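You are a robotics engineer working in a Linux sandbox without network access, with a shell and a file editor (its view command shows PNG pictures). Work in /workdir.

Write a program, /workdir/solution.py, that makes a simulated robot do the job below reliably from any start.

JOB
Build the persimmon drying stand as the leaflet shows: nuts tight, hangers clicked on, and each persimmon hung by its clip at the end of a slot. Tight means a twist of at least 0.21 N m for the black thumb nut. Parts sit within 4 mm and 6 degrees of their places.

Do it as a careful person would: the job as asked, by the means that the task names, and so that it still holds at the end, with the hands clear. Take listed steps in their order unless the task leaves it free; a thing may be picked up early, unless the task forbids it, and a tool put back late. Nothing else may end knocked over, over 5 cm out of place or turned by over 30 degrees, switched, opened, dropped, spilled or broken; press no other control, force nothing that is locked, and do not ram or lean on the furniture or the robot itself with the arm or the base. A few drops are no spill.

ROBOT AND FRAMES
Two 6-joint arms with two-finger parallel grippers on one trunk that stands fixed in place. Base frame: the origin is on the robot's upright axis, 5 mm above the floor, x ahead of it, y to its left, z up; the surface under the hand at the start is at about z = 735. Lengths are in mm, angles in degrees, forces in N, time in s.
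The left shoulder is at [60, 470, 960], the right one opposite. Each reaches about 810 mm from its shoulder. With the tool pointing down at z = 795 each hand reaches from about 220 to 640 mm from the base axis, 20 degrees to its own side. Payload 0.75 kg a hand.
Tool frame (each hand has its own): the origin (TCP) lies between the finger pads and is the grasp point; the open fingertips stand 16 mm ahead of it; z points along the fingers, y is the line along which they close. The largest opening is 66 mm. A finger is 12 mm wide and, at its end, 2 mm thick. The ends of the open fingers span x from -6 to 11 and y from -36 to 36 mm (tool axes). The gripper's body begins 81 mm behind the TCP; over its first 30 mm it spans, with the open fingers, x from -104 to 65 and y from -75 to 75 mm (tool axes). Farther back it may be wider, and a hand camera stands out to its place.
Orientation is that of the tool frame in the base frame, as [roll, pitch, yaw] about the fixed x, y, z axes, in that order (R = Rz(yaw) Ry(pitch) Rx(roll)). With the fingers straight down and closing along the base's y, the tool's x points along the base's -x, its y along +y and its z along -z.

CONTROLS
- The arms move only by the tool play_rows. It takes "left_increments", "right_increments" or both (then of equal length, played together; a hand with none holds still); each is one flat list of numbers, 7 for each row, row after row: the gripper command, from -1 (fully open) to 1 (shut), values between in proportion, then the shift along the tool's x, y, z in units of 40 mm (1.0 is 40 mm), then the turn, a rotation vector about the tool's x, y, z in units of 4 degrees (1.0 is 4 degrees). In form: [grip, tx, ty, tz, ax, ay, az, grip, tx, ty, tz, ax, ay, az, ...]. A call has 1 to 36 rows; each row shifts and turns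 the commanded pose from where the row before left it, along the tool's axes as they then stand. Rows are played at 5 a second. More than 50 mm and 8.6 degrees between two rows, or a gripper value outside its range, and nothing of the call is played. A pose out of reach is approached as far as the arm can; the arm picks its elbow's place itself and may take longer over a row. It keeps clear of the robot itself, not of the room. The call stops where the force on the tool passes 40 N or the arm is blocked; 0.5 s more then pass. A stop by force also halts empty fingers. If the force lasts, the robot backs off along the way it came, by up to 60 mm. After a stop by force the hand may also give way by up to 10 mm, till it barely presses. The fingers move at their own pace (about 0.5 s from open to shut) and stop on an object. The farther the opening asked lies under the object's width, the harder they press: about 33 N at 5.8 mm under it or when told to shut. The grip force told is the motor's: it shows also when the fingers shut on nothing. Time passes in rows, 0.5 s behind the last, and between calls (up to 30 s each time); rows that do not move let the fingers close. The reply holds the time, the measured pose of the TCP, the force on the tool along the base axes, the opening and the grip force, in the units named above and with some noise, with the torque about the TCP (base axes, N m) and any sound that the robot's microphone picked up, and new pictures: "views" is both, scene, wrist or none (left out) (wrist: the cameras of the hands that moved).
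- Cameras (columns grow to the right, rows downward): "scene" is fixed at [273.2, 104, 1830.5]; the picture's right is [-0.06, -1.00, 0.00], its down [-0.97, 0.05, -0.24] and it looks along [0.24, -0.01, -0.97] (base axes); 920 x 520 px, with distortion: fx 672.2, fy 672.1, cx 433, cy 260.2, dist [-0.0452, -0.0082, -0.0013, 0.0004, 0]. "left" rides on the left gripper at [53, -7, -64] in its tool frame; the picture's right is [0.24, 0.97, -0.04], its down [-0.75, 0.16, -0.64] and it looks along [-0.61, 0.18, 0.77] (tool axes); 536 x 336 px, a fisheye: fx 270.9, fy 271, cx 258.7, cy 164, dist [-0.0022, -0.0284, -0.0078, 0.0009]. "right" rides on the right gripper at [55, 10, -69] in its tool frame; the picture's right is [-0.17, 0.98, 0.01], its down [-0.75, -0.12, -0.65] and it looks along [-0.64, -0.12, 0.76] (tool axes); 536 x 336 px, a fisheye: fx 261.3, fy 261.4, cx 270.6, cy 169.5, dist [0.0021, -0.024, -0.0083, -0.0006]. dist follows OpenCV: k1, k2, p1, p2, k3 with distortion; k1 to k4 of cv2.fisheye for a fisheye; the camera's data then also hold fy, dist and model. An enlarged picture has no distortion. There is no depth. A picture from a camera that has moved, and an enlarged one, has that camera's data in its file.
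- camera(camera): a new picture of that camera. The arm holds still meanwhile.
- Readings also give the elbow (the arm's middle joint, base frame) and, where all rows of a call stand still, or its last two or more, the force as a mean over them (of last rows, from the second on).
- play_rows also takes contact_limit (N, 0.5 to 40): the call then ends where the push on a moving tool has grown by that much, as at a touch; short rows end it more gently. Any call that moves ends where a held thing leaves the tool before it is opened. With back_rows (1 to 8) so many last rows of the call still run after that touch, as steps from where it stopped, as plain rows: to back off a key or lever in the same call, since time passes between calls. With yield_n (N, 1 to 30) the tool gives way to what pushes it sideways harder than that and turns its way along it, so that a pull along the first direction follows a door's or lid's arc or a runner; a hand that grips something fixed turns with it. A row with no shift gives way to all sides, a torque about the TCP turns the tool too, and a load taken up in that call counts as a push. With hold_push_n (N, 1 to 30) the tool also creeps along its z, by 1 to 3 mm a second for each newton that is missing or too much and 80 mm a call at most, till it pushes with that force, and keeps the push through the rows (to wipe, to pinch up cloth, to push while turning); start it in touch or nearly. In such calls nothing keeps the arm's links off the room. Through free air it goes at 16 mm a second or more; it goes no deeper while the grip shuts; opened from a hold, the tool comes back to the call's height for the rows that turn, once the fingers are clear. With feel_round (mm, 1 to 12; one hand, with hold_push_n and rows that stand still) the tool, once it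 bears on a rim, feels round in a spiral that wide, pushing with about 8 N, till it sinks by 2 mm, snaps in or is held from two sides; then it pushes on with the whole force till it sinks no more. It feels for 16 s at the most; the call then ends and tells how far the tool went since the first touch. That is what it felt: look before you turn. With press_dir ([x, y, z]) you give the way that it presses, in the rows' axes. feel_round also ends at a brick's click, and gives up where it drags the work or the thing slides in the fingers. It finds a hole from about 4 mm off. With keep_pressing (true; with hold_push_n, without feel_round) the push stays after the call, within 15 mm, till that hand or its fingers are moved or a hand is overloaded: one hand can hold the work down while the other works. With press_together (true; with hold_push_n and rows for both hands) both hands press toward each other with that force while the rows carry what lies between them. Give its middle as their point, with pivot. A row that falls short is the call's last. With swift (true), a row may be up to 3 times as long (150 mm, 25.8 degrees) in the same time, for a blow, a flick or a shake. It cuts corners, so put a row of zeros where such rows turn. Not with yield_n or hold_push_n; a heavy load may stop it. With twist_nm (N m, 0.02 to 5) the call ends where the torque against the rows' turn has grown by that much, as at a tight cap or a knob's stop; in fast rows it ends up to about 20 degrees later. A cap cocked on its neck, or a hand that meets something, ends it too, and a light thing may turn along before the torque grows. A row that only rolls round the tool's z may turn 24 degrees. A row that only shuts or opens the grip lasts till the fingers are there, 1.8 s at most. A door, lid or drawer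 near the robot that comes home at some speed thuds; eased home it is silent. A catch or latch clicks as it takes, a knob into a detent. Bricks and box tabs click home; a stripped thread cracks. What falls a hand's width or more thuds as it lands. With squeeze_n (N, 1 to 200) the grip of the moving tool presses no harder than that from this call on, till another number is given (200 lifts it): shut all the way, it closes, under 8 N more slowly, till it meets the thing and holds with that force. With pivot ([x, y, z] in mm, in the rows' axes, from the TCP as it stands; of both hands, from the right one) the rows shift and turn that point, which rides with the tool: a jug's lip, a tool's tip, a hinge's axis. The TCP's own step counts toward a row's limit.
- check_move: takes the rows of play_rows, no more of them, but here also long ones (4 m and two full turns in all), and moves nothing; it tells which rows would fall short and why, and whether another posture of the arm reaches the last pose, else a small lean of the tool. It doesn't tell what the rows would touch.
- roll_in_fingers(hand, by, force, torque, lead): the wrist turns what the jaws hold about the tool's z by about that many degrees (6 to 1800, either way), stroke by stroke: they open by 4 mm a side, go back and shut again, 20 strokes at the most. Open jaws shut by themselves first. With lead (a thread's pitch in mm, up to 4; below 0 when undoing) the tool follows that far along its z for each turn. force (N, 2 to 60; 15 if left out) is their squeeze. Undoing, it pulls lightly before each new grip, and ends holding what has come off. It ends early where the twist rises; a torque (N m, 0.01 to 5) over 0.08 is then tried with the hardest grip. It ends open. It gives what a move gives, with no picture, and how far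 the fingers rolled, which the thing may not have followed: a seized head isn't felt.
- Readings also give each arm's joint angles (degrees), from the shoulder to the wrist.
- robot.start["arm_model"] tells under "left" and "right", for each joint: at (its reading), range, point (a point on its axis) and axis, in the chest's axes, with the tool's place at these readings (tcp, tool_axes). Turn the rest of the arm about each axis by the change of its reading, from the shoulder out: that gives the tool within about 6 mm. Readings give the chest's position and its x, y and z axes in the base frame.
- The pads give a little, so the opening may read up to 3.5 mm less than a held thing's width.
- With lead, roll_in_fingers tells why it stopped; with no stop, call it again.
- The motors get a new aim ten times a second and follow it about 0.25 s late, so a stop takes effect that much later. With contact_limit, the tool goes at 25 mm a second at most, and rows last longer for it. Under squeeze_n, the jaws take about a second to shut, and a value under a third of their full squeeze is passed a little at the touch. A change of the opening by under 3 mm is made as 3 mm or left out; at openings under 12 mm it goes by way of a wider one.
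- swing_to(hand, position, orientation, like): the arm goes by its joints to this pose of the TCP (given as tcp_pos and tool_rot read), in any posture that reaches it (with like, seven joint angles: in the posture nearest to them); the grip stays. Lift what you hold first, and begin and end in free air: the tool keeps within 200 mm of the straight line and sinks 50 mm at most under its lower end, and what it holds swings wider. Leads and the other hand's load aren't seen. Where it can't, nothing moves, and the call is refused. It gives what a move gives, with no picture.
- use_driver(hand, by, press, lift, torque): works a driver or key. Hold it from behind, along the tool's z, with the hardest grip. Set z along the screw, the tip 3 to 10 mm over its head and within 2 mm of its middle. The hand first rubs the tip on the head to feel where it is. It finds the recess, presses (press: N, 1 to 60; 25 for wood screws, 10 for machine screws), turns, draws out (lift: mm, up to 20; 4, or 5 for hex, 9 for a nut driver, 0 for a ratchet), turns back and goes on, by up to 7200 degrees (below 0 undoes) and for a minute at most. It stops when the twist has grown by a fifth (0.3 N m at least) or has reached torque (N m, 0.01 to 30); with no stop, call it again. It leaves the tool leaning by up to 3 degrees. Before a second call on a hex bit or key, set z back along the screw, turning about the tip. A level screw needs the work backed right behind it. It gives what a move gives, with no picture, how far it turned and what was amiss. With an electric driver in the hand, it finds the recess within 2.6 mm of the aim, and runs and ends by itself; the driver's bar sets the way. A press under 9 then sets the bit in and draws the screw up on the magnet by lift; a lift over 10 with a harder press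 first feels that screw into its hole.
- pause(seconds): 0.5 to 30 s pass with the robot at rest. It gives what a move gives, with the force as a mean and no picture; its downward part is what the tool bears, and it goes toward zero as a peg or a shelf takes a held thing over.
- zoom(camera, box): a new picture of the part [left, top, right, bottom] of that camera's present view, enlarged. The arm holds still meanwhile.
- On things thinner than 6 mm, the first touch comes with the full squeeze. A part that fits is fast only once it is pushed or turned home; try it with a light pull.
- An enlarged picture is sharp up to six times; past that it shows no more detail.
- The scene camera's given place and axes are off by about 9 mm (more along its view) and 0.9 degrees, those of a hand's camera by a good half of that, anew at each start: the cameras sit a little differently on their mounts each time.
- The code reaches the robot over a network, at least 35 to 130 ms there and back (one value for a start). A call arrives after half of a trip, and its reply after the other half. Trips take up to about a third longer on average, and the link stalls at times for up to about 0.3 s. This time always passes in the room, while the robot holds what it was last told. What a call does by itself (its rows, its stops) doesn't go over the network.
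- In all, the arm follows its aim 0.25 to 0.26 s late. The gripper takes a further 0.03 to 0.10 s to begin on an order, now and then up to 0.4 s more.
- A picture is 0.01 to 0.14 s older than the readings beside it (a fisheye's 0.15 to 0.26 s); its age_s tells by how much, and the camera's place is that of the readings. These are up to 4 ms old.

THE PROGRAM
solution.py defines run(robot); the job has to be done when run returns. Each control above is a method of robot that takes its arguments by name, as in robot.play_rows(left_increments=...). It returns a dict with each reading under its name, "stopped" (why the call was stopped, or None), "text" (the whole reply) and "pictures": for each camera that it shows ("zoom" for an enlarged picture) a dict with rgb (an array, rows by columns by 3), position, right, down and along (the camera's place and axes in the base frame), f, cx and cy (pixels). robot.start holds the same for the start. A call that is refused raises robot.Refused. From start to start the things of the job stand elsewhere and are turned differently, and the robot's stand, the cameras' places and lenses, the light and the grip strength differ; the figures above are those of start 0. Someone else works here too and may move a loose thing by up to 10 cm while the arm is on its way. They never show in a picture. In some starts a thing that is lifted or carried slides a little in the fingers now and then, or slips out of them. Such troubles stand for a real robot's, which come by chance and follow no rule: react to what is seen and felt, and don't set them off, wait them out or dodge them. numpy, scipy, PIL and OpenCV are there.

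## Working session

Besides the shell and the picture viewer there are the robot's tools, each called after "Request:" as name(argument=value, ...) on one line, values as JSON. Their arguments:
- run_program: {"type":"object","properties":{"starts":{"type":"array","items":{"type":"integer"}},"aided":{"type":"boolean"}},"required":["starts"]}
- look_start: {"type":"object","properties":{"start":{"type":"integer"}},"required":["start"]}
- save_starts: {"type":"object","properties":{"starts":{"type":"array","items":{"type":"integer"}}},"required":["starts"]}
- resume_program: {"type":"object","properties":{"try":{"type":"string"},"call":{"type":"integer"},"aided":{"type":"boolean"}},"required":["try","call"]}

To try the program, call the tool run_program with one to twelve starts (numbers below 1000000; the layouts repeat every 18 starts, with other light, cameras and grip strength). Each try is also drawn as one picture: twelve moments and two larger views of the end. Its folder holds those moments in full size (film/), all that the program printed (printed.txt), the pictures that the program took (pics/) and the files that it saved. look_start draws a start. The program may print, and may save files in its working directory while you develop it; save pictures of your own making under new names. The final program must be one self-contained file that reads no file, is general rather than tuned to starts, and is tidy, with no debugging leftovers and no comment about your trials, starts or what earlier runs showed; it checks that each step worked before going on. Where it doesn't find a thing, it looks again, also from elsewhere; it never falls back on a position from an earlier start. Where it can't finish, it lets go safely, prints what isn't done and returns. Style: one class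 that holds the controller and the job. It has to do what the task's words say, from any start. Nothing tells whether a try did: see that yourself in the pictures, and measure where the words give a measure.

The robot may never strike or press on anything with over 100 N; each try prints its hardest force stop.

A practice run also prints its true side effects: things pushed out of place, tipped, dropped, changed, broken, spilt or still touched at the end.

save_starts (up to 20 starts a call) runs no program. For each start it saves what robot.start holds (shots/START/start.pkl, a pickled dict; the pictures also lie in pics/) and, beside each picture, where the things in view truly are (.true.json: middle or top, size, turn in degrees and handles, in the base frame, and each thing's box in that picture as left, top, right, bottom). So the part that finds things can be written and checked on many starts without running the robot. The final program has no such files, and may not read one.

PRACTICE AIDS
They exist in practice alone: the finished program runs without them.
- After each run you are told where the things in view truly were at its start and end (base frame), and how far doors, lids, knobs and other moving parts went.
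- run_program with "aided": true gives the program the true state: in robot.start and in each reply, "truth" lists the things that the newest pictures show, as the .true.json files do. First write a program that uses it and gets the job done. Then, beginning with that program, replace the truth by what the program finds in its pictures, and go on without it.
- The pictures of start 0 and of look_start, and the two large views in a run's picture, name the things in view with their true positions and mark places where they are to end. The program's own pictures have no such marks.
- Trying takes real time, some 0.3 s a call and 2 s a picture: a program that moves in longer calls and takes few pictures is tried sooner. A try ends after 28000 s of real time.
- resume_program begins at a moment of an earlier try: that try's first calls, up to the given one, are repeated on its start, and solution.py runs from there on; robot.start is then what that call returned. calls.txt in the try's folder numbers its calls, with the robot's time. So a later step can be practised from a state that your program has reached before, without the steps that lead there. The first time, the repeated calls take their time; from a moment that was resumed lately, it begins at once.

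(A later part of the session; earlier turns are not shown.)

View /workdir/tmp/a.jpg

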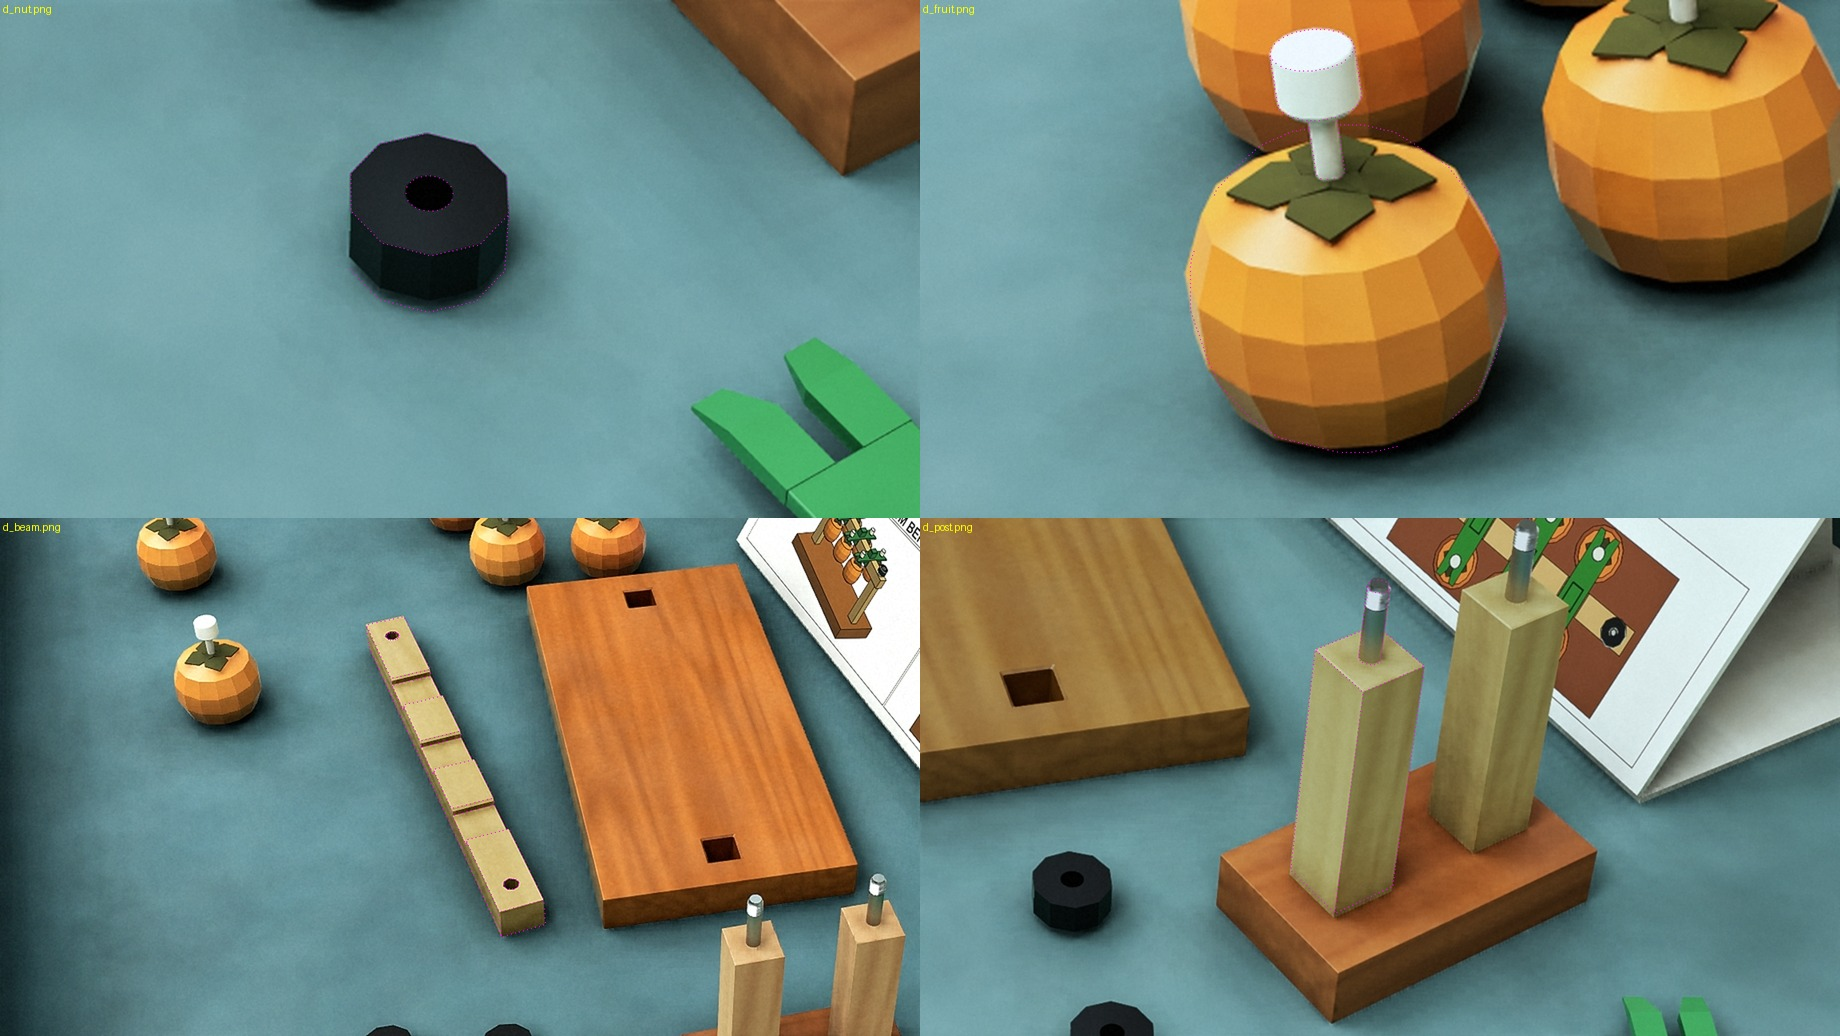

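```bash
cd /workdir && ls -la . dev tools tmp runs && cat dev/geo.py
```

```text
.:
total 48
drwxr-xr-x  9 agent agent  4096 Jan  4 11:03 .
drwxr-xr-x 22 root  root   4096 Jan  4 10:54 ..
drwxr-xr-x  3 agent agent  4096 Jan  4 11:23 dev
drwxr-xr-x  2 agent agent  4096 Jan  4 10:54 pics
drwxr-xr-x 11 agent agent  4096 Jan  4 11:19 runs
drwxr-xr-x 30 agent agent  4096 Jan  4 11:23 shots
-rw-r--r--  1 agent agent  1860 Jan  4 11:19 solution.py
drwxr-xr-x  3 agent agent  4096 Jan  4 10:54 start0
drwxr-xr-x  2 agent agent 12288 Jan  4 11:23 tmp
drwxr-xr-x  2 agent agent  4096 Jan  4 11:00 tools

dev:
total 80
drwxr-xr-x 3 agent agent 4096 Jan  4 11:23 .
drwxr-xr-x 9 agent agent 4096 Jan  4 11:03 ..
drwxr-xr-x 2 agent agent 4096 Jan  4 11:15 __pycache__
-rw-r--r-- 1 agent agent 3352 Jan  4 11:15 arm0.py
-rw-r--r-- 1 agent agent 3806 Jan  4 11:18 fitdev.py
-rw-r--r-- 1 agent agent 4621 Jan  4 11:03 geo.py
-rw-r--r-- 1 agent agent 1173 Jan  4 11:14 plot.py
-rw-r--r-- 1 agent agent 1078 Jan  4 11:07 t1.py
-rw-r--r-- 1 agent agent 2099 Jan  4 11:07 t2.py
-rw-r--r-- 1 agent agent 1920 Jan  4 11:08 t3.py
-rw-r--r-- 1 agent agent  791 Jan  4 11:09 t4.py
-rw-r--r-- 1 agent agent 1080 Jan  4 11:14 t5.py
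-rw-r--r-- 1 agent agent  690 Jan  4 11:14 t6.py
-rw-r--r-- 1 agent agent  991 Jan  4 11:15 t7.py
-rw-r--r-- 1 agent agent 2539 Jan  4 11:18 t8.py
-rw-r--r-- 1 agent agent 1683 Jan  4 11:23 t9.py
-rw-r--r-- 1 agent agent 9613 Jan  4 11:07 vis.py

runs:
total 44
drwxr-xr-x 11 agent agent 4096 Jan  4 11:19 .
drwxr-xr-x  9 agent agent 4096 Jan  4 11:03 ..
drwxr-xr-x  4 agent agent 4096 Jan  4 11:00 002_start16
drwxr-xr-x  4 agent agent 4096 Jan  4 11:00 002_start2
drwxr-xr-x  4 agent agent 4096 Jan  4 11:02 003_start16
drwxr-xr-x  4 agent agent 4096 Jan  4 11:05 004_start15
drwxr-xr-x  4 agent agent 4096 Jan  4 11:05 004_start16
drwxr-xr-x  4 agent agent 4096 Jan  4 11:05 004_start2
drwxr-xr-x  4 agent agent 4096 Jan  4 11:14 005_start15
drwxr-xr-x  4 agent agent 4096 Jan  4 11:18 006_start15
drwxr-xr-x  4 agent agent 4096 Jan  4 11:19 007_start15

tmp:
total 117504
drwxr-xr-x 2 agent agent   12288 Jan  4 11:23 .
drwxr-xr-x 9 agent agent    4096 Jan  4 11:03 ..
-rw-r--r-- 1 agent agent  335523 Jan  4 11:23 a.jpg
-rw-r--r-- 1 agent agent  562968 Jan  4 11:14 a.png
-rw-r--r-- 1 agent agent 1964157 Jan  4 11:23 d_beam.png
-rw-r--r-- 1 agent agent 1517538 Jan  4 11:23 d_fruit.png
-rw-r--r-- 1 agent agent 1501968 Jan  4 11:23 d_hanger.png
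-rw-r--r-- 1 agent agent 1417764 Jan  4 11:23 d_nut.png
-rw-r--r-- 1 agent agent 1669765 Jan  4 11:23 d_post.png
-rw-r--r-- 1 agent agent 2204808 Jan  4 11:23 d_sole.png
-rw-r--r-- 1 agent agent   81156 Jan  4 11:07 handposes.pkl
-rw-r--r-- 1 agent agent  551761 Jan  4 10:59 m0.jpg
-rw-r--r-- 1 agent agent  577906 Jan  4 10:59 m1.jpg
-rw-r--r-- 1 agent agent  560178 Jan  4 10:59 m2.jpg
-rw-r--r-- 1 agent agent  688673 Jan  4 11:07 o15_beam1.png
-rw-r--r-- 1 agent agent  636005 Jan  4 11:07 o15_hanger1.png
-rw-r--r-- 1 agent agent 1002152 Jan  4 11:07 o15_left5.png
-rw-r--r-- 1 agent agent  620081 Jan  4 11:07 o15_persimmon1.png
-rw-r--r-- 1 agent agent  649443 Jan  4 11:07 o15_post1.png
-rw-r--r-- 1 agent agent  897206 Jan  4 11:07 o15_right3.png
-rw-r--r-- 1 agent agent  755049 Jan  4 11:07 o15_sole1.png
-rw-r--r-- 1 agent agent  618968 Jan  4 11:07 o16_beam1.png
-rw-r--r-- 1 agent agent  575822 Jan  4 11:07 o16_hanger1.png
-rw-r--r-- 1 agent agent 1239770 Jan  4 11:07 o16_left5.png
-rw-r--r-- 1 agent agent  590939 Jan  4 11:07 o16_persimmon1.png
-rw-r--r-- 1 agent agent  604246 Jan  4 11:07 o16_post1.png
-rw-r--r-- 1 agent agent 1100940 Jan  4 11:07 o16_right3.png
-rw-r--r-- 1 agent agent  659954 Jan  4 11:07 o16_sole1.png
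-rw-r--r-- 1 agent agent  573596 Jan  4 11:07 o2_beam1.png
-rw-r--r-- 1 agent agent  543370 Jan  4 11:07 o2_hanger1.png
-rw-r--r-- 1 agent agent  991705 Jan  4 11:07 o2_left5.png
-rw-r--r-- 1 agent agent  546016 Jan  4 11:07 o2_persimmon1.png
-rw-r--r-- 1 agent agent  589251 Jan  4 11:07 o2_post1.png
-rw-r--r-- 1 agent agent 1167754 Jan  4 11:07 o2_right3.png
-rw-r--r-- 1 agent agent  663817 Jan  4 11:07 o2_sole1.png
-rw-r--r-- 1 agent agent  702976 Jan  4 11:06 p15_all.png
-rw-r--r-- 1 agent agent  686717 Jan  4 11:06 p15_beam1.png
-rw-r--r-- 1 agent agent  612991 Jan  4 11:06 p15_block1.png
-rw-r--r-- 1 agent agent  685833 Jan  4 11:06 p15_grip_left12.png
-rw-r--r-- 1 agent agent  713798 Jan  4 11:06 p15_grip_left16.png
-rw-r--r-- 1 agent agent  682668 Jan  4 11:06 p15_grip_left20.png
-rw-r--r-- 1 agent agent  690988 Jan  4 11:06 p15_grip_left4.png
-rw-r--r-- 1 agent agent  685444 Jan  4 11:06 p15_grip_left8.png
-rw-r--r-- 1 agent agent  709894 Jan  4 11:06 p15_grip_right12.png
-rw-r--r-- 1 agent agent  680215 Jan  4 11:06 p15_grip_right16.png
-rw-r--r-- 1 agent agent  696650 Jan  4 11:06 p15_grip_right20.png
-rw-r--r-- 1 agent agent  712833 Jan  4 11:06 p15_grip_right4.png
-rw-r--r-- 1 agent agent  689272 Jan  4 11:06 p15_grip_right8.png
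-rw-r--r-- 1 agent agent  630827 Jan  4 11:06 p15_hanger1.png
-rw-r--r-- 1 agent agent  626049 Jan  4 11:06 p15_hanger2.png
-rw-r--r-- 1 agent agent  314701 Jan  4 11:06 p15_left1.png
-rw-r--r-- 1 agent agent  323539 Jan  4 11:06 p15_left10.png
-rw-r--r-- 1 agent agent  351334 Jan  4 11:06 p15_left11.png
-rw-r--r-- 1 agent agent  311799 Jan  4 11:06 p15_left12.png
-rw-r--r-- 1 agent agent  351014 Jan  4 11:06 p15_left13.png
-rw-r--r-- 1 agent agent  334417 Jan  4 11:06 p15_left14.png
-rw-r--r-- 1 agent agent  312288 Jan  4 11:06 p15_left15.png
-rw-r--r-- 1 agent agent  321924 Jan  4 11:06 p15_left16.png
-rw-r--r-- 1 agent agent  302794 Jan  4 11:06 p15_left17.png
-rw-r--r-- 1 agent agent  327807 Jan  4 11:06 p15_left18.png
-rw-r--r-- 1 agent agent  332548 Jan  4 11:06 p15_left19.png
-rw-r--r-- 1 agent agent  315518 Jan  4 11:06 p15_left2.png
-rw-r--r-- 1 agent agent  338251 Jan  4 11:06 p15_left20.png
-rw-r--r-- 1 agent agent  316839 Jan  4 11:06 p15_left21.png
-rw-r--r-- 1 agent agent  320045 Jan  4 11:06 p15_left22.png
-rw-r--r-- 1 agent agent  327758 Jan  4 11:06 p15_left3.png
-rw-r--r-- 1 agent agent  328355 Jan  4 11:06 p15_left4.png
-rw-r--r-- 1 agent agent  345641 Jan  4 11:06 p15_left5.png
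-rw-r--r-- 1 agent agent  319015 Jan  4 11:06 p15_left6.png
-rw-r--r-- 1 agent agent  327743 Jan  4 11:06 p15_left7.png
-rw-r--r-- 1 agent agent  316125 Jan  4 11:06 p15_left8.png
-rw-r--r-- 1 agent agent  325361 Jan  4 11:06 p15_left9.png
-rw-r--r-- 1 agent agent  603477 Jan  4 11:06 p15_nut1.png
-rw-r--r-- 1 agent agent  602473 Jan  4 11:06 p15_nut2.png
-rw-r--r-- 1 agent agent  615836 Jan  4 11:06 p15_persimmon1.png
-rw-r--r-- 1 agent agent  634772 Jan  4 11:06 p15_persimmon2.png
-rw-r--r-- 1 agent agent  644558 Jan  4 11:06 p15_post1.png
-rw-r--r-- 1 agent agent  660694 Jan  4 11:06 p15_post2.png
-rw-r--r-- 1 agent agent  360129 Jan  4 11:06 p15_right1.png
-rw-r--r-- 1 agent agent  326516 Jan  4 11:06 p15_right10.png
-rw-r--r-- 1 agent agent  337503 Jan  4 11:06 p15_right11.png
-rw-r--r-- 1 agent agent  336108 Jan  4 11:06 p15_right12.png
-rw-r--r-- 1 agent agent  377973 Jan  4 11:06 p15_right13.png
-rw-r--r-- 1 agent agent  370457 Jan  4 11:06 p15_right14.png
-rw-r--r-- 1 agent agent  358428 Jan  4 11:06 p15_right15.png
-rw-r--r-- 1 agent agent  344202 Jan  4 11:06 p15_right16.png
-rw-r--r-- 1 agent agent  351575 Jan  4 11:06 p15_right17.png
-rw-r--r-- 1 agent agent  335806 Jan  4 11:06 p15_right18.png
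-rw-r--r-- 1 agent agent  337393 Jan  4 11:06 p15_right19.png
-rw-r--r-- 1 agent agent  369988 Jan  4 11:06 p15_right2.png
-rw-r--r-- 1 agent agent  331169 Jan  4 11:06 p15_right20.png
-rw-r--r-- 1 agent agent  367216 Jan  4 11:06 p15_right21.png
-rw-r--r-- 1 agent agent  375630 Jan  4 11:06 p15_right22.png
-rw-r--r-- 1 agent agent  317657 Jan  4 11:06 p15_right3.png
-rw-r--r-- 1 agent agent  348243 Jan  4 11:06 p15_right4.png
-rw-r--r-- 1 agent agent  346238 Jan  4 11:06 p15_right5.png
-rw-r--r-- 1 agent agent  338478 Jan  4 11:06 p15_right6.png
-rw-r--r-- 1 agent agent  359899 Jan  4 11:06 p15_right7.png
-rw-r--r-- 1 agent agent  335758 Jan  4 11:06 p15_right8.png
-rw-r--r-- 1 agent agent  358825 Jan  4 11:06 p15_right9.png
-rw-r--r-- 1 agent agent  752827 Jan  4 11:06 p15_sole1.png
-rw-r--r-- 1 agent agent  658844 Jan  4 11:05 p16_all.png
-rw-r--r-- 1 agent agent  615001 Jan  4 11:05 p16_beam1.png
-rw-r--r-- 1 agent agent  590590 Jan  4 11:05 p16_block1.png
-rw-r--r-- 1 agent agent  637690 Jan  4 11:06 p16_grip_left12.png
-rw-r--r-- 1 agent agent  639548 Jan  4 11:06 p16_grip_left16.png
-rw-r--r-- 1 agent agent  651105 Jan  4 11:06 p16_grip_left20.png
-rw-r--r-- 1 agent agent  646685 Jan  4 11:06 p16_grip_left4.png
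-rw-r--r-- 1 agent agent  646855 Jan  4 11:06 p16_grip_left8.png
-rw-r--r-- 1 agent agent  658195 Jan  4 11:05 p16_grip_right12.png
-rw-r--r-- 1 agent agent  644865 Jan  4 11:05 p16_grip_right16.png
-rw-r--r-- 1 agent agent  645416 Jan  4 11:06 p16_grip_right20.png
-rw-r--r-- 1 agent agent  632041 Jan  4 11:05 p16_grip_right4.png
-rw-r--r-- 1 agent agent  650551 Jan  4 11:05 p16_grip_right8.png
-rw-r--r-- 1 agent agent  570969 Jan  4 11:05 p16_hanger1.png
-rw-r--r-- 1 agent agent  583445 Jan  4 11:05 p16_hanger2.png
-rw-r--r-- 1 agent agent  431000 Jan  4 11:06 p16_left1.png
-rw-r--r-- 1 agent agent  417180 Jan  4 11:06 p16_left10.png
-rw-r--r-- 1 agent agent  435748 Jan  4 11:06 p16_left11.png
-rw-r--r-- 1 agent agent  414202 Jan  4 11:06 p16_left12.png
-rw-r--r-- 1 agent agent  412321 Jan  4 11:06 p16_left13.png
-rw-r--r-- 1 agent agent  412221 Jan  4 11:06 p16_left14.png
-rw-r--r-- 1 agent agent  434274 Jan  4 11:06 p16_left15.png
-rw-r--r-- 1 agent agent  413331 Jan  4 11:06 p16_left16.png
-rw-r--r-- 1 agent agent  425359 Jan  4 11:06 p16_left17.png
-rw-r--r-- 1 agent agent  411844 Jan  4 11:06 p16_left18.png
-rw-r--r-- 1 agent agent  414451 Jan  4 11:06 p16_left19.png
-rw-r--r-- 1 agent agent  411227 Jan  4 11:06 p16_left2.png
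-rw-r--r-- 1 agent agent  453700 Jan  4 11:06 p16_left20.png
-rw-r--r-- 1 agent agent  431983 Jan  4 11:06 p16_left21.png
-rw-r--r-- 1 agent agent  412725 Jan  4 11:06 p16_left22.png
-rw-r--r-- 1 agent agent  422859 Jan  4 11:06 p16_left3.png
-rw-r--r-- 1 agent agent  420138 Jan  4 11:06 p16_left4.png
-rw-r--r-- 1 agent agent  429509 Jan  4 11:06 p16_left5.png
-rw-r--r-- 1 agent agent  420470 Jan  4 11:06 p16_left6.png
-rw-r--r-- 1 agent agent  426662 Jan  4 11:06 p16_left7.png
-rw-r--r-- 1 agent agent  421419 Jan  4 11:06 p16_left8.png
-rw-r--r-- 1 agent agent  435845 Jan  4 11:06 p16_left9.png
-rw-r--r-- 1 agent agent  570757 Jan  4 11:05 p16_nut1.png
-rw-r--r-- 1 agent agent  565790 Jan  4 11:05 p16_nut2.png
-rw-r--r-- 1 agent agent  587252 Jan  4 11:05 p16_persimmon1.png
-rw-r--r-- 1 agent agent  602566 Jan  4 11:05 p16_persimmon2.png
-rw-r--r-- 1 agent agent  601283 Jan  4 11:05 p16_post1.png
-rw-r--r-- 1 agent agent  596645 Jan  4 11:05 p16_post2.png
-rw-r--r-- 1 agent agent  379484 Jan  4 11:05 p16_right1.png
-rw-r--r-- 1 agent agent  391054 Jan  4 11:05 p16_right10.png
-rw-r--r-- 1 agent agent  345787 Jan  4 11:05 p16_right11.png
-rw-r--r-- 1 agent agent  384434 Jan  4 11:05 p16_right12.png
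-rw-r--r-- 1 agent agent  388818 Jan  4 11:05 p16_right13.png
-rw-r--r-- 1 agent agent  396938 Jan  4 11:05 p16_right14.png
-rw-r--r-- 1 agent agent  381857 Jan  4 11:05 p16_right15.png
-rw-r--r-- 1 agent agent  359177 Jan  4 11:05 p16_right16.png
-rw-r--r-- 1 agent agent  389026 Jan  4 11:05 p16_right17.png
-rw-r--r-- 1 agent agent  364573 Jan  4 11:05 p16_right18.png
-rw-r--r-- 1 agent agent  377116 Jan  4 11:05 p16_right19.png
-rw-r--r-- 1 agent agent  389304 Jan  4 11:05 p16_right2.png
-rw-r--r-- 1 agent agent  383384 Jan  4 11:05 p16_right20.png
-rw-r--r-- 1 agent agent  381029 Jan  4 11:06 p16_right21.png
-rw-r--r-- 1 agent agent  382869 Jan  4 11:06 p16_right22.png
-rw-r--r-- 1 agent agent  380402 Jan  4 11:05 p16_right3.png
-rw-r--r-- 1 agent agent  366382 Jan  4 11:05 p16_right4.png
-rw-r--r-- 1 agent agent  390419 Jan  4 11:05 p16_right5.png
-rw-r--r-- 1 agent agent  385529 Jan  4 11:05 p16_right6.png
-rw-r--r-- 1 agent agent  399278 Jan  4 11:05 p16_right7.png
-rw-r--r-- 1 agent agent  399878 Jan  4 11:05 p16_right8.png
-rw-r--r-- 1 agent agent  368756 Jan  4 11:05 p16_right9.png
-rw-r--r-- 1 agent agent  655211 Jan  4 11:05 p16_sole1.png
-rw-r--r-- 1 agent agent  614945 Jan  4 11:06 p2_all.png
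-rw-r--r-- 1 agent agent  570524 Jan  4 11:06 p2_beam1.png
-rw-r--r-- 1 agent agent  579154 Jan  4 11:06 p2_grip_left12.png
-rw-r--r-- 1 agent agent  590281 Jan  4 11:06 p2_grip_left16.png
-rw-r--r-- 1 agent agent  577139 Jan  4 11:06 p2_grip_left20.png
-rw-r--r-- 1 agent agent  561990 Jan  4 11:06 p2_grip_left4.png
-rw-r--r-- 1 agent agent  621003 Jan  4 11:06 p2_grip_left8.png
-rw-r--r-- 1 agent agent  633967 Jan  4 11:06 p2_grip_right12.png
-rw-r--r-- 1 agent agent  618158 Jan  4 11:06 p2_grip_right16.png
-rw-r--r-- 1 agent agent  580178 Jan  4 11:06 p2_grip_right20.png
-rw-r--r-- 1 agent agent  577141 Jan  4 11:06 p2_grip_right4.png
-rw-r--r-- 1 agent agent  570828 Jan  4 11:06 p2_grip_right8.png
-rw-r--r-- 1 agent agent  539765 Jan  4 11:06 p2_hanger1.png
-rw-r--r-- 1 agent agent  551501 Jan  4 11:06 p2_hanger2.png
-rw-r--r-- 1 agent agent  376884 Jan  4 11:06 p2_left1.png
-rw-r--r-- 1 agent agent  377542 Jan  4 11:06 p2_left10.png
-rw-r--r-- 1 agent agent  389573 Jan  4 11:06 p2_left11.png
-rw-r--r-- 1 agent agent  340916 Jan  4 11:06 p2_left12.png
-rw-r--r-- 1 agent agent  366060 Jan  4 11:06 p2_left13.png
-rw-r--r-- 1 agent agent  366385 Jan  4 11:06 p2_left14.png
-rw-r--r-- 1 agent agent  359309 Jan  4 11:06 p2_left15.png
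-rw-r--r-- 1 agent agent  370343 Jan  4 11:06 p2_left16.png
-rw-r--r-- 1 agent agent  366464 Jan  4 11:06 p2_left17.png
-rw-r--r-- 1 agent agent  390781 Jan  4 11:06 p2_left18.png
-rw-r--r-- 1 agent agent  357472 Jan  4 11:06 p2_left19.png
-rw-r--r-- 1 agent agent  386938 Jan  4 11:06 p2_left2.png
-rw-r--r-- 1 agent agent  363083 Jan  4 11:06 p2_left20.png
-rw-r--r-- 1 agent agent  370384 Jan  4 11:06 p2_left21.png
-rw-r--r-- 1 agent agent  376124 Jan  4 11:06 p2_left22.png
-rw-r--r-- 1 agent agent  359173 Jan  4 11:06 p2_left3.png
-rw-r--r-- 1 agent agent  378825 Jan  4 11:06 p2_left4.png
-rw-r--r-- 1 agent agent  348139 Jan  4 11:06 p2_left5.png
-rw-r--r-- 1 agent agent  385593 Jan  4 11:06 p2_left6.png
-rw-r--r-- 1 agent agent  364561 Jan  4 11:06 p2_left7.png
-rw-r--r-- 1 agent agent  391387 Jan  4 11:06 p2_left8.png
-rw-r--r-- 1 agent agent  366367 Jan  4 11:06 p2_left9.png
-rw-r--r-- 1 agent agent  514607 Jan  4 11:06 p2_nut1.png
-rw-r--r-- 1 agent agent  513324 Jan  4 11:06 p2_nut2.png
-rw-r--r-- 1 agent agent  541386 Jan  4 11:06 p2_persimmon1.png
-rw-r--r-- 1 agent agent  547754 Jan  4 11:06 p2_persimmon2.png
-rw-r--r-- 1 agent agent  585297 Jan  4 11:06 p2_post1.png
-rw-r--r-- 1 agent agent  598379 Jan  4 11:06 p2_post2.png
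-rw-r--r-- 1 agent agent  394706 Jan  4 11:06 p2_right1.png
-rw-r--r-- 1 agent agent  390762 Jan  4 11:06 p2_right10.png
-rw-r--r-- 1 agent agent  381082 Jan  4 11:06 p2_right11.png
-rw-r--r-- 1 agent agent  409993 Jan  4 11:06 p2_right12.png
-rw-r--r-- 1 agent agent  396693 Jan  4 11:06 p2_right13.png
-rw-r--r-- 1 agent agent  398655 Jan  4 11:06 p2_right14.png
-rw-r--r-- 1 agent agent  408052 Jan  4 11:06 p2_right15.png
-rw-r--r-- 1 agent agent  403315 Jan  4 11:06 p2_right16.png
-rw-r--r-- 1 agent agent  401208 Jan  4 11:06 p2_right17.png
-rw-r--r-- 1 agent agent  410901 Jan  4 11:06 p2_right18.png
-rw-r--r-- 1 agent agent  391566 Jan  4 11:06 p2_right19.png
-rw-r--r-- 1 agent agent  397804 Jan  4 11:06 p2_right2.png
-rw-r--r-- 1 agent agent  399468 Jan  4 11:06 p2_right20.png
-rw-r--r-- 1 agent agent  403545 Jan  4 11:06 p2_right21.png
-rw-r--r-- 1 agent agent  397517 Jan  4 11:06 p2_right22.png
-rw-r--r-- 1 agent agent  406083 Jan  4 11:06 p2_right3.png
-rw-r--r-- 1 agent agent  384064 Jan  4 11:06 p2_right4.png
-rw-r--r-- 1 agent agent  400215 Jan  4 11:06 p2_right5.png
-rw-r--r-- 1 agent agent  392491 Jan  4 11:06 p2_right6.png
-rw-r--r-- 1 agent agent  385983 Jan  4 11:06 p2_right7.png
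-rw-r--r-- 1 agent agent  386042 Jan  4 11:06 p2_right8.png
-rw-r--r-- 1 agent agent  376552 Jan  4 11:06 p2_right9.png
-rw-r--r-- 1 agent agent  660465 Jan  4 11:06 p2_sole1.png
-rw-r--r-- 1 agent agent     608 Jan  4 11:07 scenecams.pkl
-rw-r--r-- 1 agent agent 1180505 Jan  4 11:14 steps.pkl
-rw-r--r-- 1 agent agent   25471 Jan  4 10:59 truth.txt

tools:
total 12
drwxr-xr-x 2 agent agent 4096 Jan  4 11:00 .
drwxr-xr-x 9 agent agent 4096 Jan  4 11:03 ..
-rw-r--r-- 1 agent agent  535 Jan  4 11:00 mont.py
import numpy as np
import cv2
from scipy.spatial.transform import Rotation

UP = np.array([0.0, 0.0, 1.0])


def unit(v):
    v = np.asarray(v, float)
    return v / np.maximum(np.linalg.norm(v, axis=-1, keepdims=True), 1e-12)


def turn(vector):
    """Rotation matrix of a rotation vector in degrees."""
    return cv2.Rodrigues(np.radians(np.asarray(vector, float)))[0]


def turn_of(matrix):
    """Rotation vector, in degrees, of a rotation or a pose."""
    return Rotation.from_matrix(matrix[:3, :3]).as_rotvec(degrees=True)


def pose(position=(0, 0, 0), rotation=None):
    out = np.eye(4)
    out[:3, 3] = position
    if rotation is not None:
        out[:3, :3] = rotation
    return out


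def flat_pose(x, y, z, yaw):
    return pose((x, y, z), turn((0, 0, yaw)))


def inverse(T):
    return pose(-T[:3, :3].T @ T[:3, 3], T[:3, :3].T)


def carry(T, points):
    return np.asarray(points, float) @ T[:3, :3].T + T[:3, 3]


def shifted(T, shift):
    return pose(T[:3, 3] + shift, T[:3, :3])


def yaw_of(T):
    return np.degrees(np.arctan2(T[1, 0], T[0, 0]))


def tilt_of(T):
    return np.degrees(np.arccos(np.clip(T[2, 2], -1, 1)))


def wrap(angle, period=360.0):
    return (angle + period / 2) % period - period / 2


def gap(A, B):
    """Distance and angle between two poses."""
    return np.linalg.norm(A[:3, 3] - B[:3, 3]), np.linalg.norm(turn_of(A[:3, :3].T @ B[:3, :3]))


def blend(A, B, t):
    return pose(A[:3, 3] + t * (B[:3, 3] - A[:3, 3]), A[:3, :3] @ turn(t * turn_of(A[:3, :3].T @ B[:3, :3])))


def tool_axes(heading, lean=0.0):
    """Fingers down, closing across the heading, their tips leaning out along it."""
    return turn((0, 0, heading)) @ turn((0, 180 - lean, 0))


SHOULDER = {'left': np.array([60.0, 470.0, 960.0]), 'right': np.array([60.0, -470.0, 960.0])}
LINKS = np.array([[0, 0, 0], [59.7, 0, 300.0], [300.0, 0, 0], [0, 0, 0], [199.8, 0, 0], [0, 0, 0]])
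AXES = np.array([[0, 0, 1], [0, 1, 0], [0, 1, 0], [1, 0, 0], [0, 1, 0], [1, 0, 0]], float)
ZERO = np.array([0, 0, 90.0, 0, 0, 0])
FLANGE = np.array([[0, 0, 1], [0, 1, 0], [-1, 0, 0]], float)


def chain(hand, q):
    """Tool pose, and each joint's point and axis, at these joint angles."""
    R, p, points, axes = np.eye(3), SHOULDER[hand], [], []
    for angle, axis, link in zip(q - ZERO, AXES, LINKS):
        points.append(p)
        axes.append(R @ axis)
        R = R @ turn(axis * angle)
        p = p + R @ link
    return pose(p, R @ FLANGE), np.array(points), np.array(axes)


def forward(hand, q):
    return chain(hand, q)[0]


def backward(hand, T):
    """Joint angles, elbow up and wrist bent down, for a tool pose; None when out of reach."""
    w = T[:3, 3] - LINKS[4, 0] * T[:3, 2] - SHOULDER[hand]
    upper, fore, d = np.linalg.norm(LINKS[1]), LINKS[2, 0], np.linalg.norm(w)
    if not 60 < d < upper + fore:
        return None
    crook = np.degrees(np.arctan2(LINKS[1, 0], LINKS[1, 2]))
    q1 = np.degrees(np.arctan2(w[1], w[0]))
    q2 = np.degrees(np.arccos(w[2] / d) - np.arccos((upper**2 + d * d - fore**2) / (2 * upper * d))) - crook
    q3 = np.degrees(np.arccos((d * d - upper**2 - fore**2) / (2 * upper * fore))) + crook
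    W = (turn((0, 0, q1)) @ turn((0, q2 + q3 - 90, 0))).T @ T[:3, :3] @ FLANGE.T
    wrist = np.degrees([np.arctan2(W[1, 0], -W[2, 0]), np.arccos(np.clip(W[0, 0], -1, 1)), np.arctan2(W[0, 1], W[0, 2])])
    return np.array([q1, q2, q3, *wrist])


def jacobian(hand, q):
    """Shift (mm) and turn (rad) of the tool for a radian of each joint."""
    T, points, axes = chain(hand, q)
    return np.vstack([np.cross(axes, T[:3, 3] - points).T, axes.T])


def read_pose(reply, hand):
    return pose(reply[hand + '_tcp_pos'], Rotation.from_euler('xyz', reply[hand + '_tool_rot'], degrees=True).as_matrix())


def camera_pose(picture):
    u, _, vt = np.linalg.svd(np.column_stack([picture['right'], picture['down'], picture['along']]))
    return pose(picture['position'], u @ vt)


def project(lens, points):
    """Pixels of points that are given in the camera's frame."""
    x, y, z = np.moveaxis(np.asarray(points, float), -1, 0)
    model = lens.get('model')
    if model == 'fisheye':
        r = np.maximum(np.hypot(x, y), 1e-9)
        t = np.minimum(np.arctan2(r, z), 1.45)
        k = t * np.polyval([*lens['dist'][::-1], 1], t * t) / r
    else:
        k = 1 / np.maximum(z, 1.0)
        if model == 'radial':
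            r2 = np.minimum((x * x + y * y) * k * k, 1.5)
            k = k * (1 + lens['dist'][0] * r2 + lens['dist'][1] * r2 * r2)
    return np.stack([lens['cx'] + lens['f'] * k * x, lens['cy'] + lens.get('fy', lens['f']) * k * y], -1)
```

```bash
cd /workdir && cat dev/vis.py
```

```text
from geo import *
from scipy.spatial import ConvexHull

AIR, PALE, BROWN, ORANGE, GREEN, BLACK, HOLE, WHITE, STEEL, HIDDEN = range(10)


def solid(corners, material):
    """A convex body: its corners, face planes, and edges with the normals of their two faces."""
    corners = np.asarray(corners, float)
    hull = ConvexHull(corners)
    planes, edges, normals = hull.equations, [], []
    for i, neighbours in enumerate(hull.neighbors):
        for k, j in enumerate(neighbours):
            if i < j and planes[i, :3] @ planes[j, :3] < 0.9995:
                edges.append(np.delete(hull.simplices[i], k))
                normals.append(planes[[i, j], :3])
    middle = (corners.min(0) + corners.max(0)) / 2
    return dict(corners=corners, planes=np.unique(planes.round(5), axis=0), edges=np.array(edges), normals=np.array(normals),
                material=material, middle=middle, radius=np.linalg.norm(corners - middle, axis=1).max())


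def prism(outline, low, high, material):
    return solid([(x, y, z) for z in (low, high) for x, y in outline], material)


def oblong(length, width, x=0.0, y=0.0):
    return [(x + a * length / 2, y + b * width / 2) for a, b in ((-1, -1), (1, -1), (1, 1), (-1, 1))]


def polygon(radius, sides, x=0.0, phase=0.0):
    return [(x + radius * np.cos(a), radius * np.sin(a)) for a in (np.arange(sides) + phase) * 2 * np.pi / sides]


DIM = dict(span=135., socket=22., notch=29., pitch=70., ndepth=4., hole=5., post=100., stud=36., studr=4., nuthole=4.5,
           plate0=17., plate1=21., bossl=22., bossw=14., slotx=50., slotw=7., mouthx=63., mouthw=14., legx=16., legt=3., legw=28., tipz=0.,
           headr=7.5, head0=66., head1=76., stemr=2.5, body=50., topr=17., botr=14., nutr=15., nuth=16., sw=160., sh=26., bl=310., bw=28., bh=22., pw=26., hl=72., hw=28., hh=33.)


def build(**kw):
    D = type('D', (), {**DIM, **kw})
    M = {}
    M['sole'] = [prism(oblong(330, D.sw), 0, D.sh, BROWN)] + [prism(oblong(D.socket, D.socket, s * D.span), D.sh - 1, D.sh + .03, HOLE) for s in (-1, 1)]
    xs = [-D.bl / 2] + [k * D.pitch + s * D.notch / 2 for k in (-1, 0, 1) for s in (-1, 1)] + [D.bl / 2]
    M['beam'] = [prism(oblong(D.bl, D.bw), 0, D.bh - D.ndepth, PALE)] + [prism(oblong(b - a, D.bw, (a + b) / 2), D.bh - D.ndepth, D.bh, PALE) for a, b in zip(xs[::2], xs[1::2])] \
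        + [prism(polygon(D.hole, 16, s * D.span), D.bh - 1, D.bh + .03, HOLE) for s in (-1, 1)]
    M['post'] = [prism(oblong(18, 18), -21, 0, PALE), prism(oblong(D.pw, D.pw), 0, D.post, PALE), prism(polygon(D.studr, 16), D.post, D.post + D.stud, STEEL)]
    M['block'] = [prism(oblong(120, 70), 0, 26, BROWN)]
    M['nut'] = [prism(polygon(D.nutr, 10), 0, D.nuth, BLACK), prism(polygon(D.nuthole, 16), D.nuth - 1, D.nuth + .03, HOLE)]
    h = [prism(oblong(2 * D.slotx, D.hw), D.plate0, D.plate1, GREEN), prism(oblong(D.bossl, D.bossw), D.plate1, D.hh, GREEN)]
    for s in (-1, 1):
        h.append(prism(oblong(D.legt, D.legw, s * D.legx), 0, D.plate0, GREEN))
        for t in (-1, 1):
            o = [(D.slotx, D.slotw / 2), (D.mouthx, D.slotw / 2), (D.hl, D.mouthw / 2), (D.hl, D.hw / 2), (D.slotx, D.hw / 2)]
            h.append(solid([(s * x, t * y, z + D.tipz * (x - D.slotx) / (D.hl - D.slotx)) for z in (D.plate0, D.plate1) for x, y in o], GREEN))
    M['hanger'] = h
    rings = [(0, D.botr), (.12, 22), (.3, 27), (.5, 28.5), (.7, 27), (.88, 22.5), (1, D.topr)]
    M['fruit'] = [solid([(x, y, z * D.body) for z, r in rings for x, y in polygon(r, 16)], ORANGE), prism(polygon(D.stemr, 12), D.body, D.head0, WHITE), prism(polygon(D.headr, 16), D.head0, D.head1, WHITE)]
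    return M


def cast(bodies, rays):
    """First hit of each ray from the origin on (solids, placement) pairs: range, normal, material."""
    reach = np.full(len(rays), 1e6)
    normal, material = np.zeros((len(rays), 3)), np.zeros(len(rays), int)
    for solids, T in bodies:
        back = np.linalg.inv(T)
        eye, ways = back[:3, 3], rays @ back[:3, :3].T
        square = (ways * ways).sum(1)
        for s in solids:
            to = s['middle'] - eye
            near = np.flatnonzero(to @ to - (ways @ to)**2 / square < s['radius']**2)
            if not len(near):
                continue
            slope = ways[near] @ s['planes'][:, :3].T
            t = -(s['planes'][:, :3] @ eye + s['planes'][:, 3]) / np.where(np.abs(slope) < 1e-9, 1e-9, slope)
            enter = np.where(slope < 0, t, -1e9)
            face, first = enter.argmax(1), enter.max(1)
            hit = (first < np.where(slope >= 0, t, 1e9).min(1)) & (first > 0) & (first < reach[near])
            i = near[hit]
            reach[i], material[i] = first[hit], s['material']
            normal[i] = unit(s['planes'][face[hit], :3] @ T[:3, :3].T)
    return reach, normal, material


def rays_of(lens, pixels):
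    pixels = np.asarray(pixels, float)
    return unit(np.stack([pixels[..., 0] - lens['cx'], pixels[..., 1] - lens['cy'], np.full(pixels.shape[:-1], lens['f'])], -1))


def outline(lens, solids, T, others=(), spacing=4.0, most=500):
    """Points on a body's visible edges, with the edge's direction and the materials on its two sides."""
    eye = np.linalg.inv(T)[:3, 3]
    ends, keys, base = [], [], 0
    for s in solids:
        pairs = s['corners'][s['edges']]
        front = np.einsum('efk,ek->ef', s['normals'], eye - pairs[:, 0]) > 0
        sharp = np.einsum('ek,ek->e', s['normals'][:, 0], s['normals'][:, 1]) < 0.6
        use = (front[:, 0] != front[:, 1]) | (front.all(1) & sharp)
        ends.append(pairs[use]); keys.append(s['edges'][use] + base); base += len(s['corners'])
    ends = np.concatenate(ends); keys = np.concatenate(keys)
    seen = project(lens, carry(T, ends))
    count = np.clip(np.linalg.norm(seen[:, 1] - seen[:, 0], axis=1) / spacing, 1, 120).astype(int)
    edge = np.repeat(np.arange(len(ends)), count)
    t = np.concatenate([(np.arange(n) + 0.5) / n for n in count])
    way = ends[edge, 1] - ends[edge, 0]
    points, way = ends[edge, 0] + t[:, None] * way, unit(way)
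    there = carry(T, points)
    pixels = project(lens, there)
    height, width = lens['rgb'].shape[:2]
    keep = np.flatnonzero((there[:, 2] > 15) & (pixels > 3).all(1) & (pixels < [width - 4, height - 4]).all(1))
    points, way, there, pixels, edge, t = points[keep], way[keep], there[keep], pixels[keep], edge[keep], t[keep]
    across = unit(project(lens, carry(T, points + 0.1 * way)) - pixels)[:, ::-1] * [1, -1]
    reach, normal, material = (a.reshape(2, len(points), *a.shape[1:]) for a in cast(
        [(solids, T), *others], rays_of(lens, np.concatenate([pixels - 0.1 * across, pixels + 0.1 * across]))))
    visible = (np.abs(reach.min(0) - np.linalg.norm(there, axis=1)) < 0.6) & (material != HIDDEN).all(0)
    differs = (material[0] != material[1]) | (np.abs(reach[0] - reach[1]) > 2) | ((normal[0] * normal[1]).sum(1) < 0.8)
    keep = np.flatnonzero(visible & differs)
    keep = keep[np.linspace(0, len(keep) - 1, min(most, len(keep))).astype(int)]
    return dict(points=points[keep], pixels=pixels[keep], across=across[keep], sides=material[:, keep].T, keys=keys[edge[keep]], t=t[keep])


def ramp(value, low, high):
    return np.clip((value - low) / (high - low), 0, 1)


def likeness(colours, level):
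    """How much each colour looks like each material; level is the picture's usual brightness."""
    r, g, b = np.moveaxis(colours, -1, 0)
    total, top = r + g + b + 12, colours.max(-1)
    warm = ramp((r - b) / total, 0.04, 0.12) * ramp((r - g) / total, -0.05, -0.01)
    green = ramp((g - r) / total, 0.08, 0.16) * ramp((g - b) / total, 0.08, 0.17)
    black = ramp(top / level, 0.62, 0.38) * ramp((g - r) / total, 0.3, 0.15)
    hole = ramp(top / level, 1.1, 0.5)
    white = ramp(colours.min(-1) / (top + 1), 0.55, 0.75) * ramp(top / level, 0.5, 0.9)
    anything = np.ones_like(r)
    return np.stack([anything, warm, warm, warm, green, black, hole, white, anything, anything], -1)


def edge_responses(lens, marks, span):
    """For each mark, how much the picture looks like its edge at each half pixel across it."""
    offsets = np.arange(-span - 3, span + 3.1, 0.5)
    along = marks['across'][:, ::-1] * [1, -1]
    if 'smooth' not in lens:
        lens['smooth'] = cv2.GaussianBlur(lens['rgb'].astype(np.float32), (0, 0), 0.7)
        lens['level'] = np.percentile(lens['rgb'][::4, ::4].max(-1), 70)
    line = 0
    for k in (-1.2, 0, 1.2):
        at = (marks['pixels'] + k * along)[:, None] + offsets[:, None] * marks['across'][:, None]
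        line = line + cv2.remap(lens['smooth'], at.astype(np.float32), None, cv2.INTER_LINEAR, borderMode=cv2.BORDER_REPLICATE) / 3
    tone = np.sqrt(line + 4)
    step = np.linalg.norm(line[:, 8:-4] - line[:, 4:-8], axis=2) / (tone[:, 10:-2] + tone[:, 2:-10]).mean(2)
    like = likeness(line, lens['level'])
    rows = np.arange(len(line))
    a, b = marks['sides'].T
    before, after = like[rows, :-12, a], like[rows, 12:, b]
    before = np.where((a == AIR)[:, None], 1 - 0.6 * like[rows, :-12, b], before)
    after = np.where((b == AIR)[:, None], 1 - 0.6 * like[rows, 12:, a], after)
    raw = np.linalg.norm(line[:, 8:-4] - line[:, 4:-8], axis=2)
    left, mid, right = raw[:, :-2], raw[:, 1:-1], raw[:, 2:]
    peak = (mid >= left) & (mid > right)
    where = offsets[7:-7] + np.where(peak, 0.25 * (left - right) / np.minimum(left - 2 * mid + right, -1e-6), 0)
    strength = (step**2 / (step**2 + 0.6**2) * (0.1 + 0.9 * before) * (0.1 + 0.9 * after))[:, 1:-1] * peak
    best = np.argsort(-strength, axis=1)[:, :5]
    return np.take_along_axis(where, best, 1), np.take_along_axis(strength, best, 1)
```

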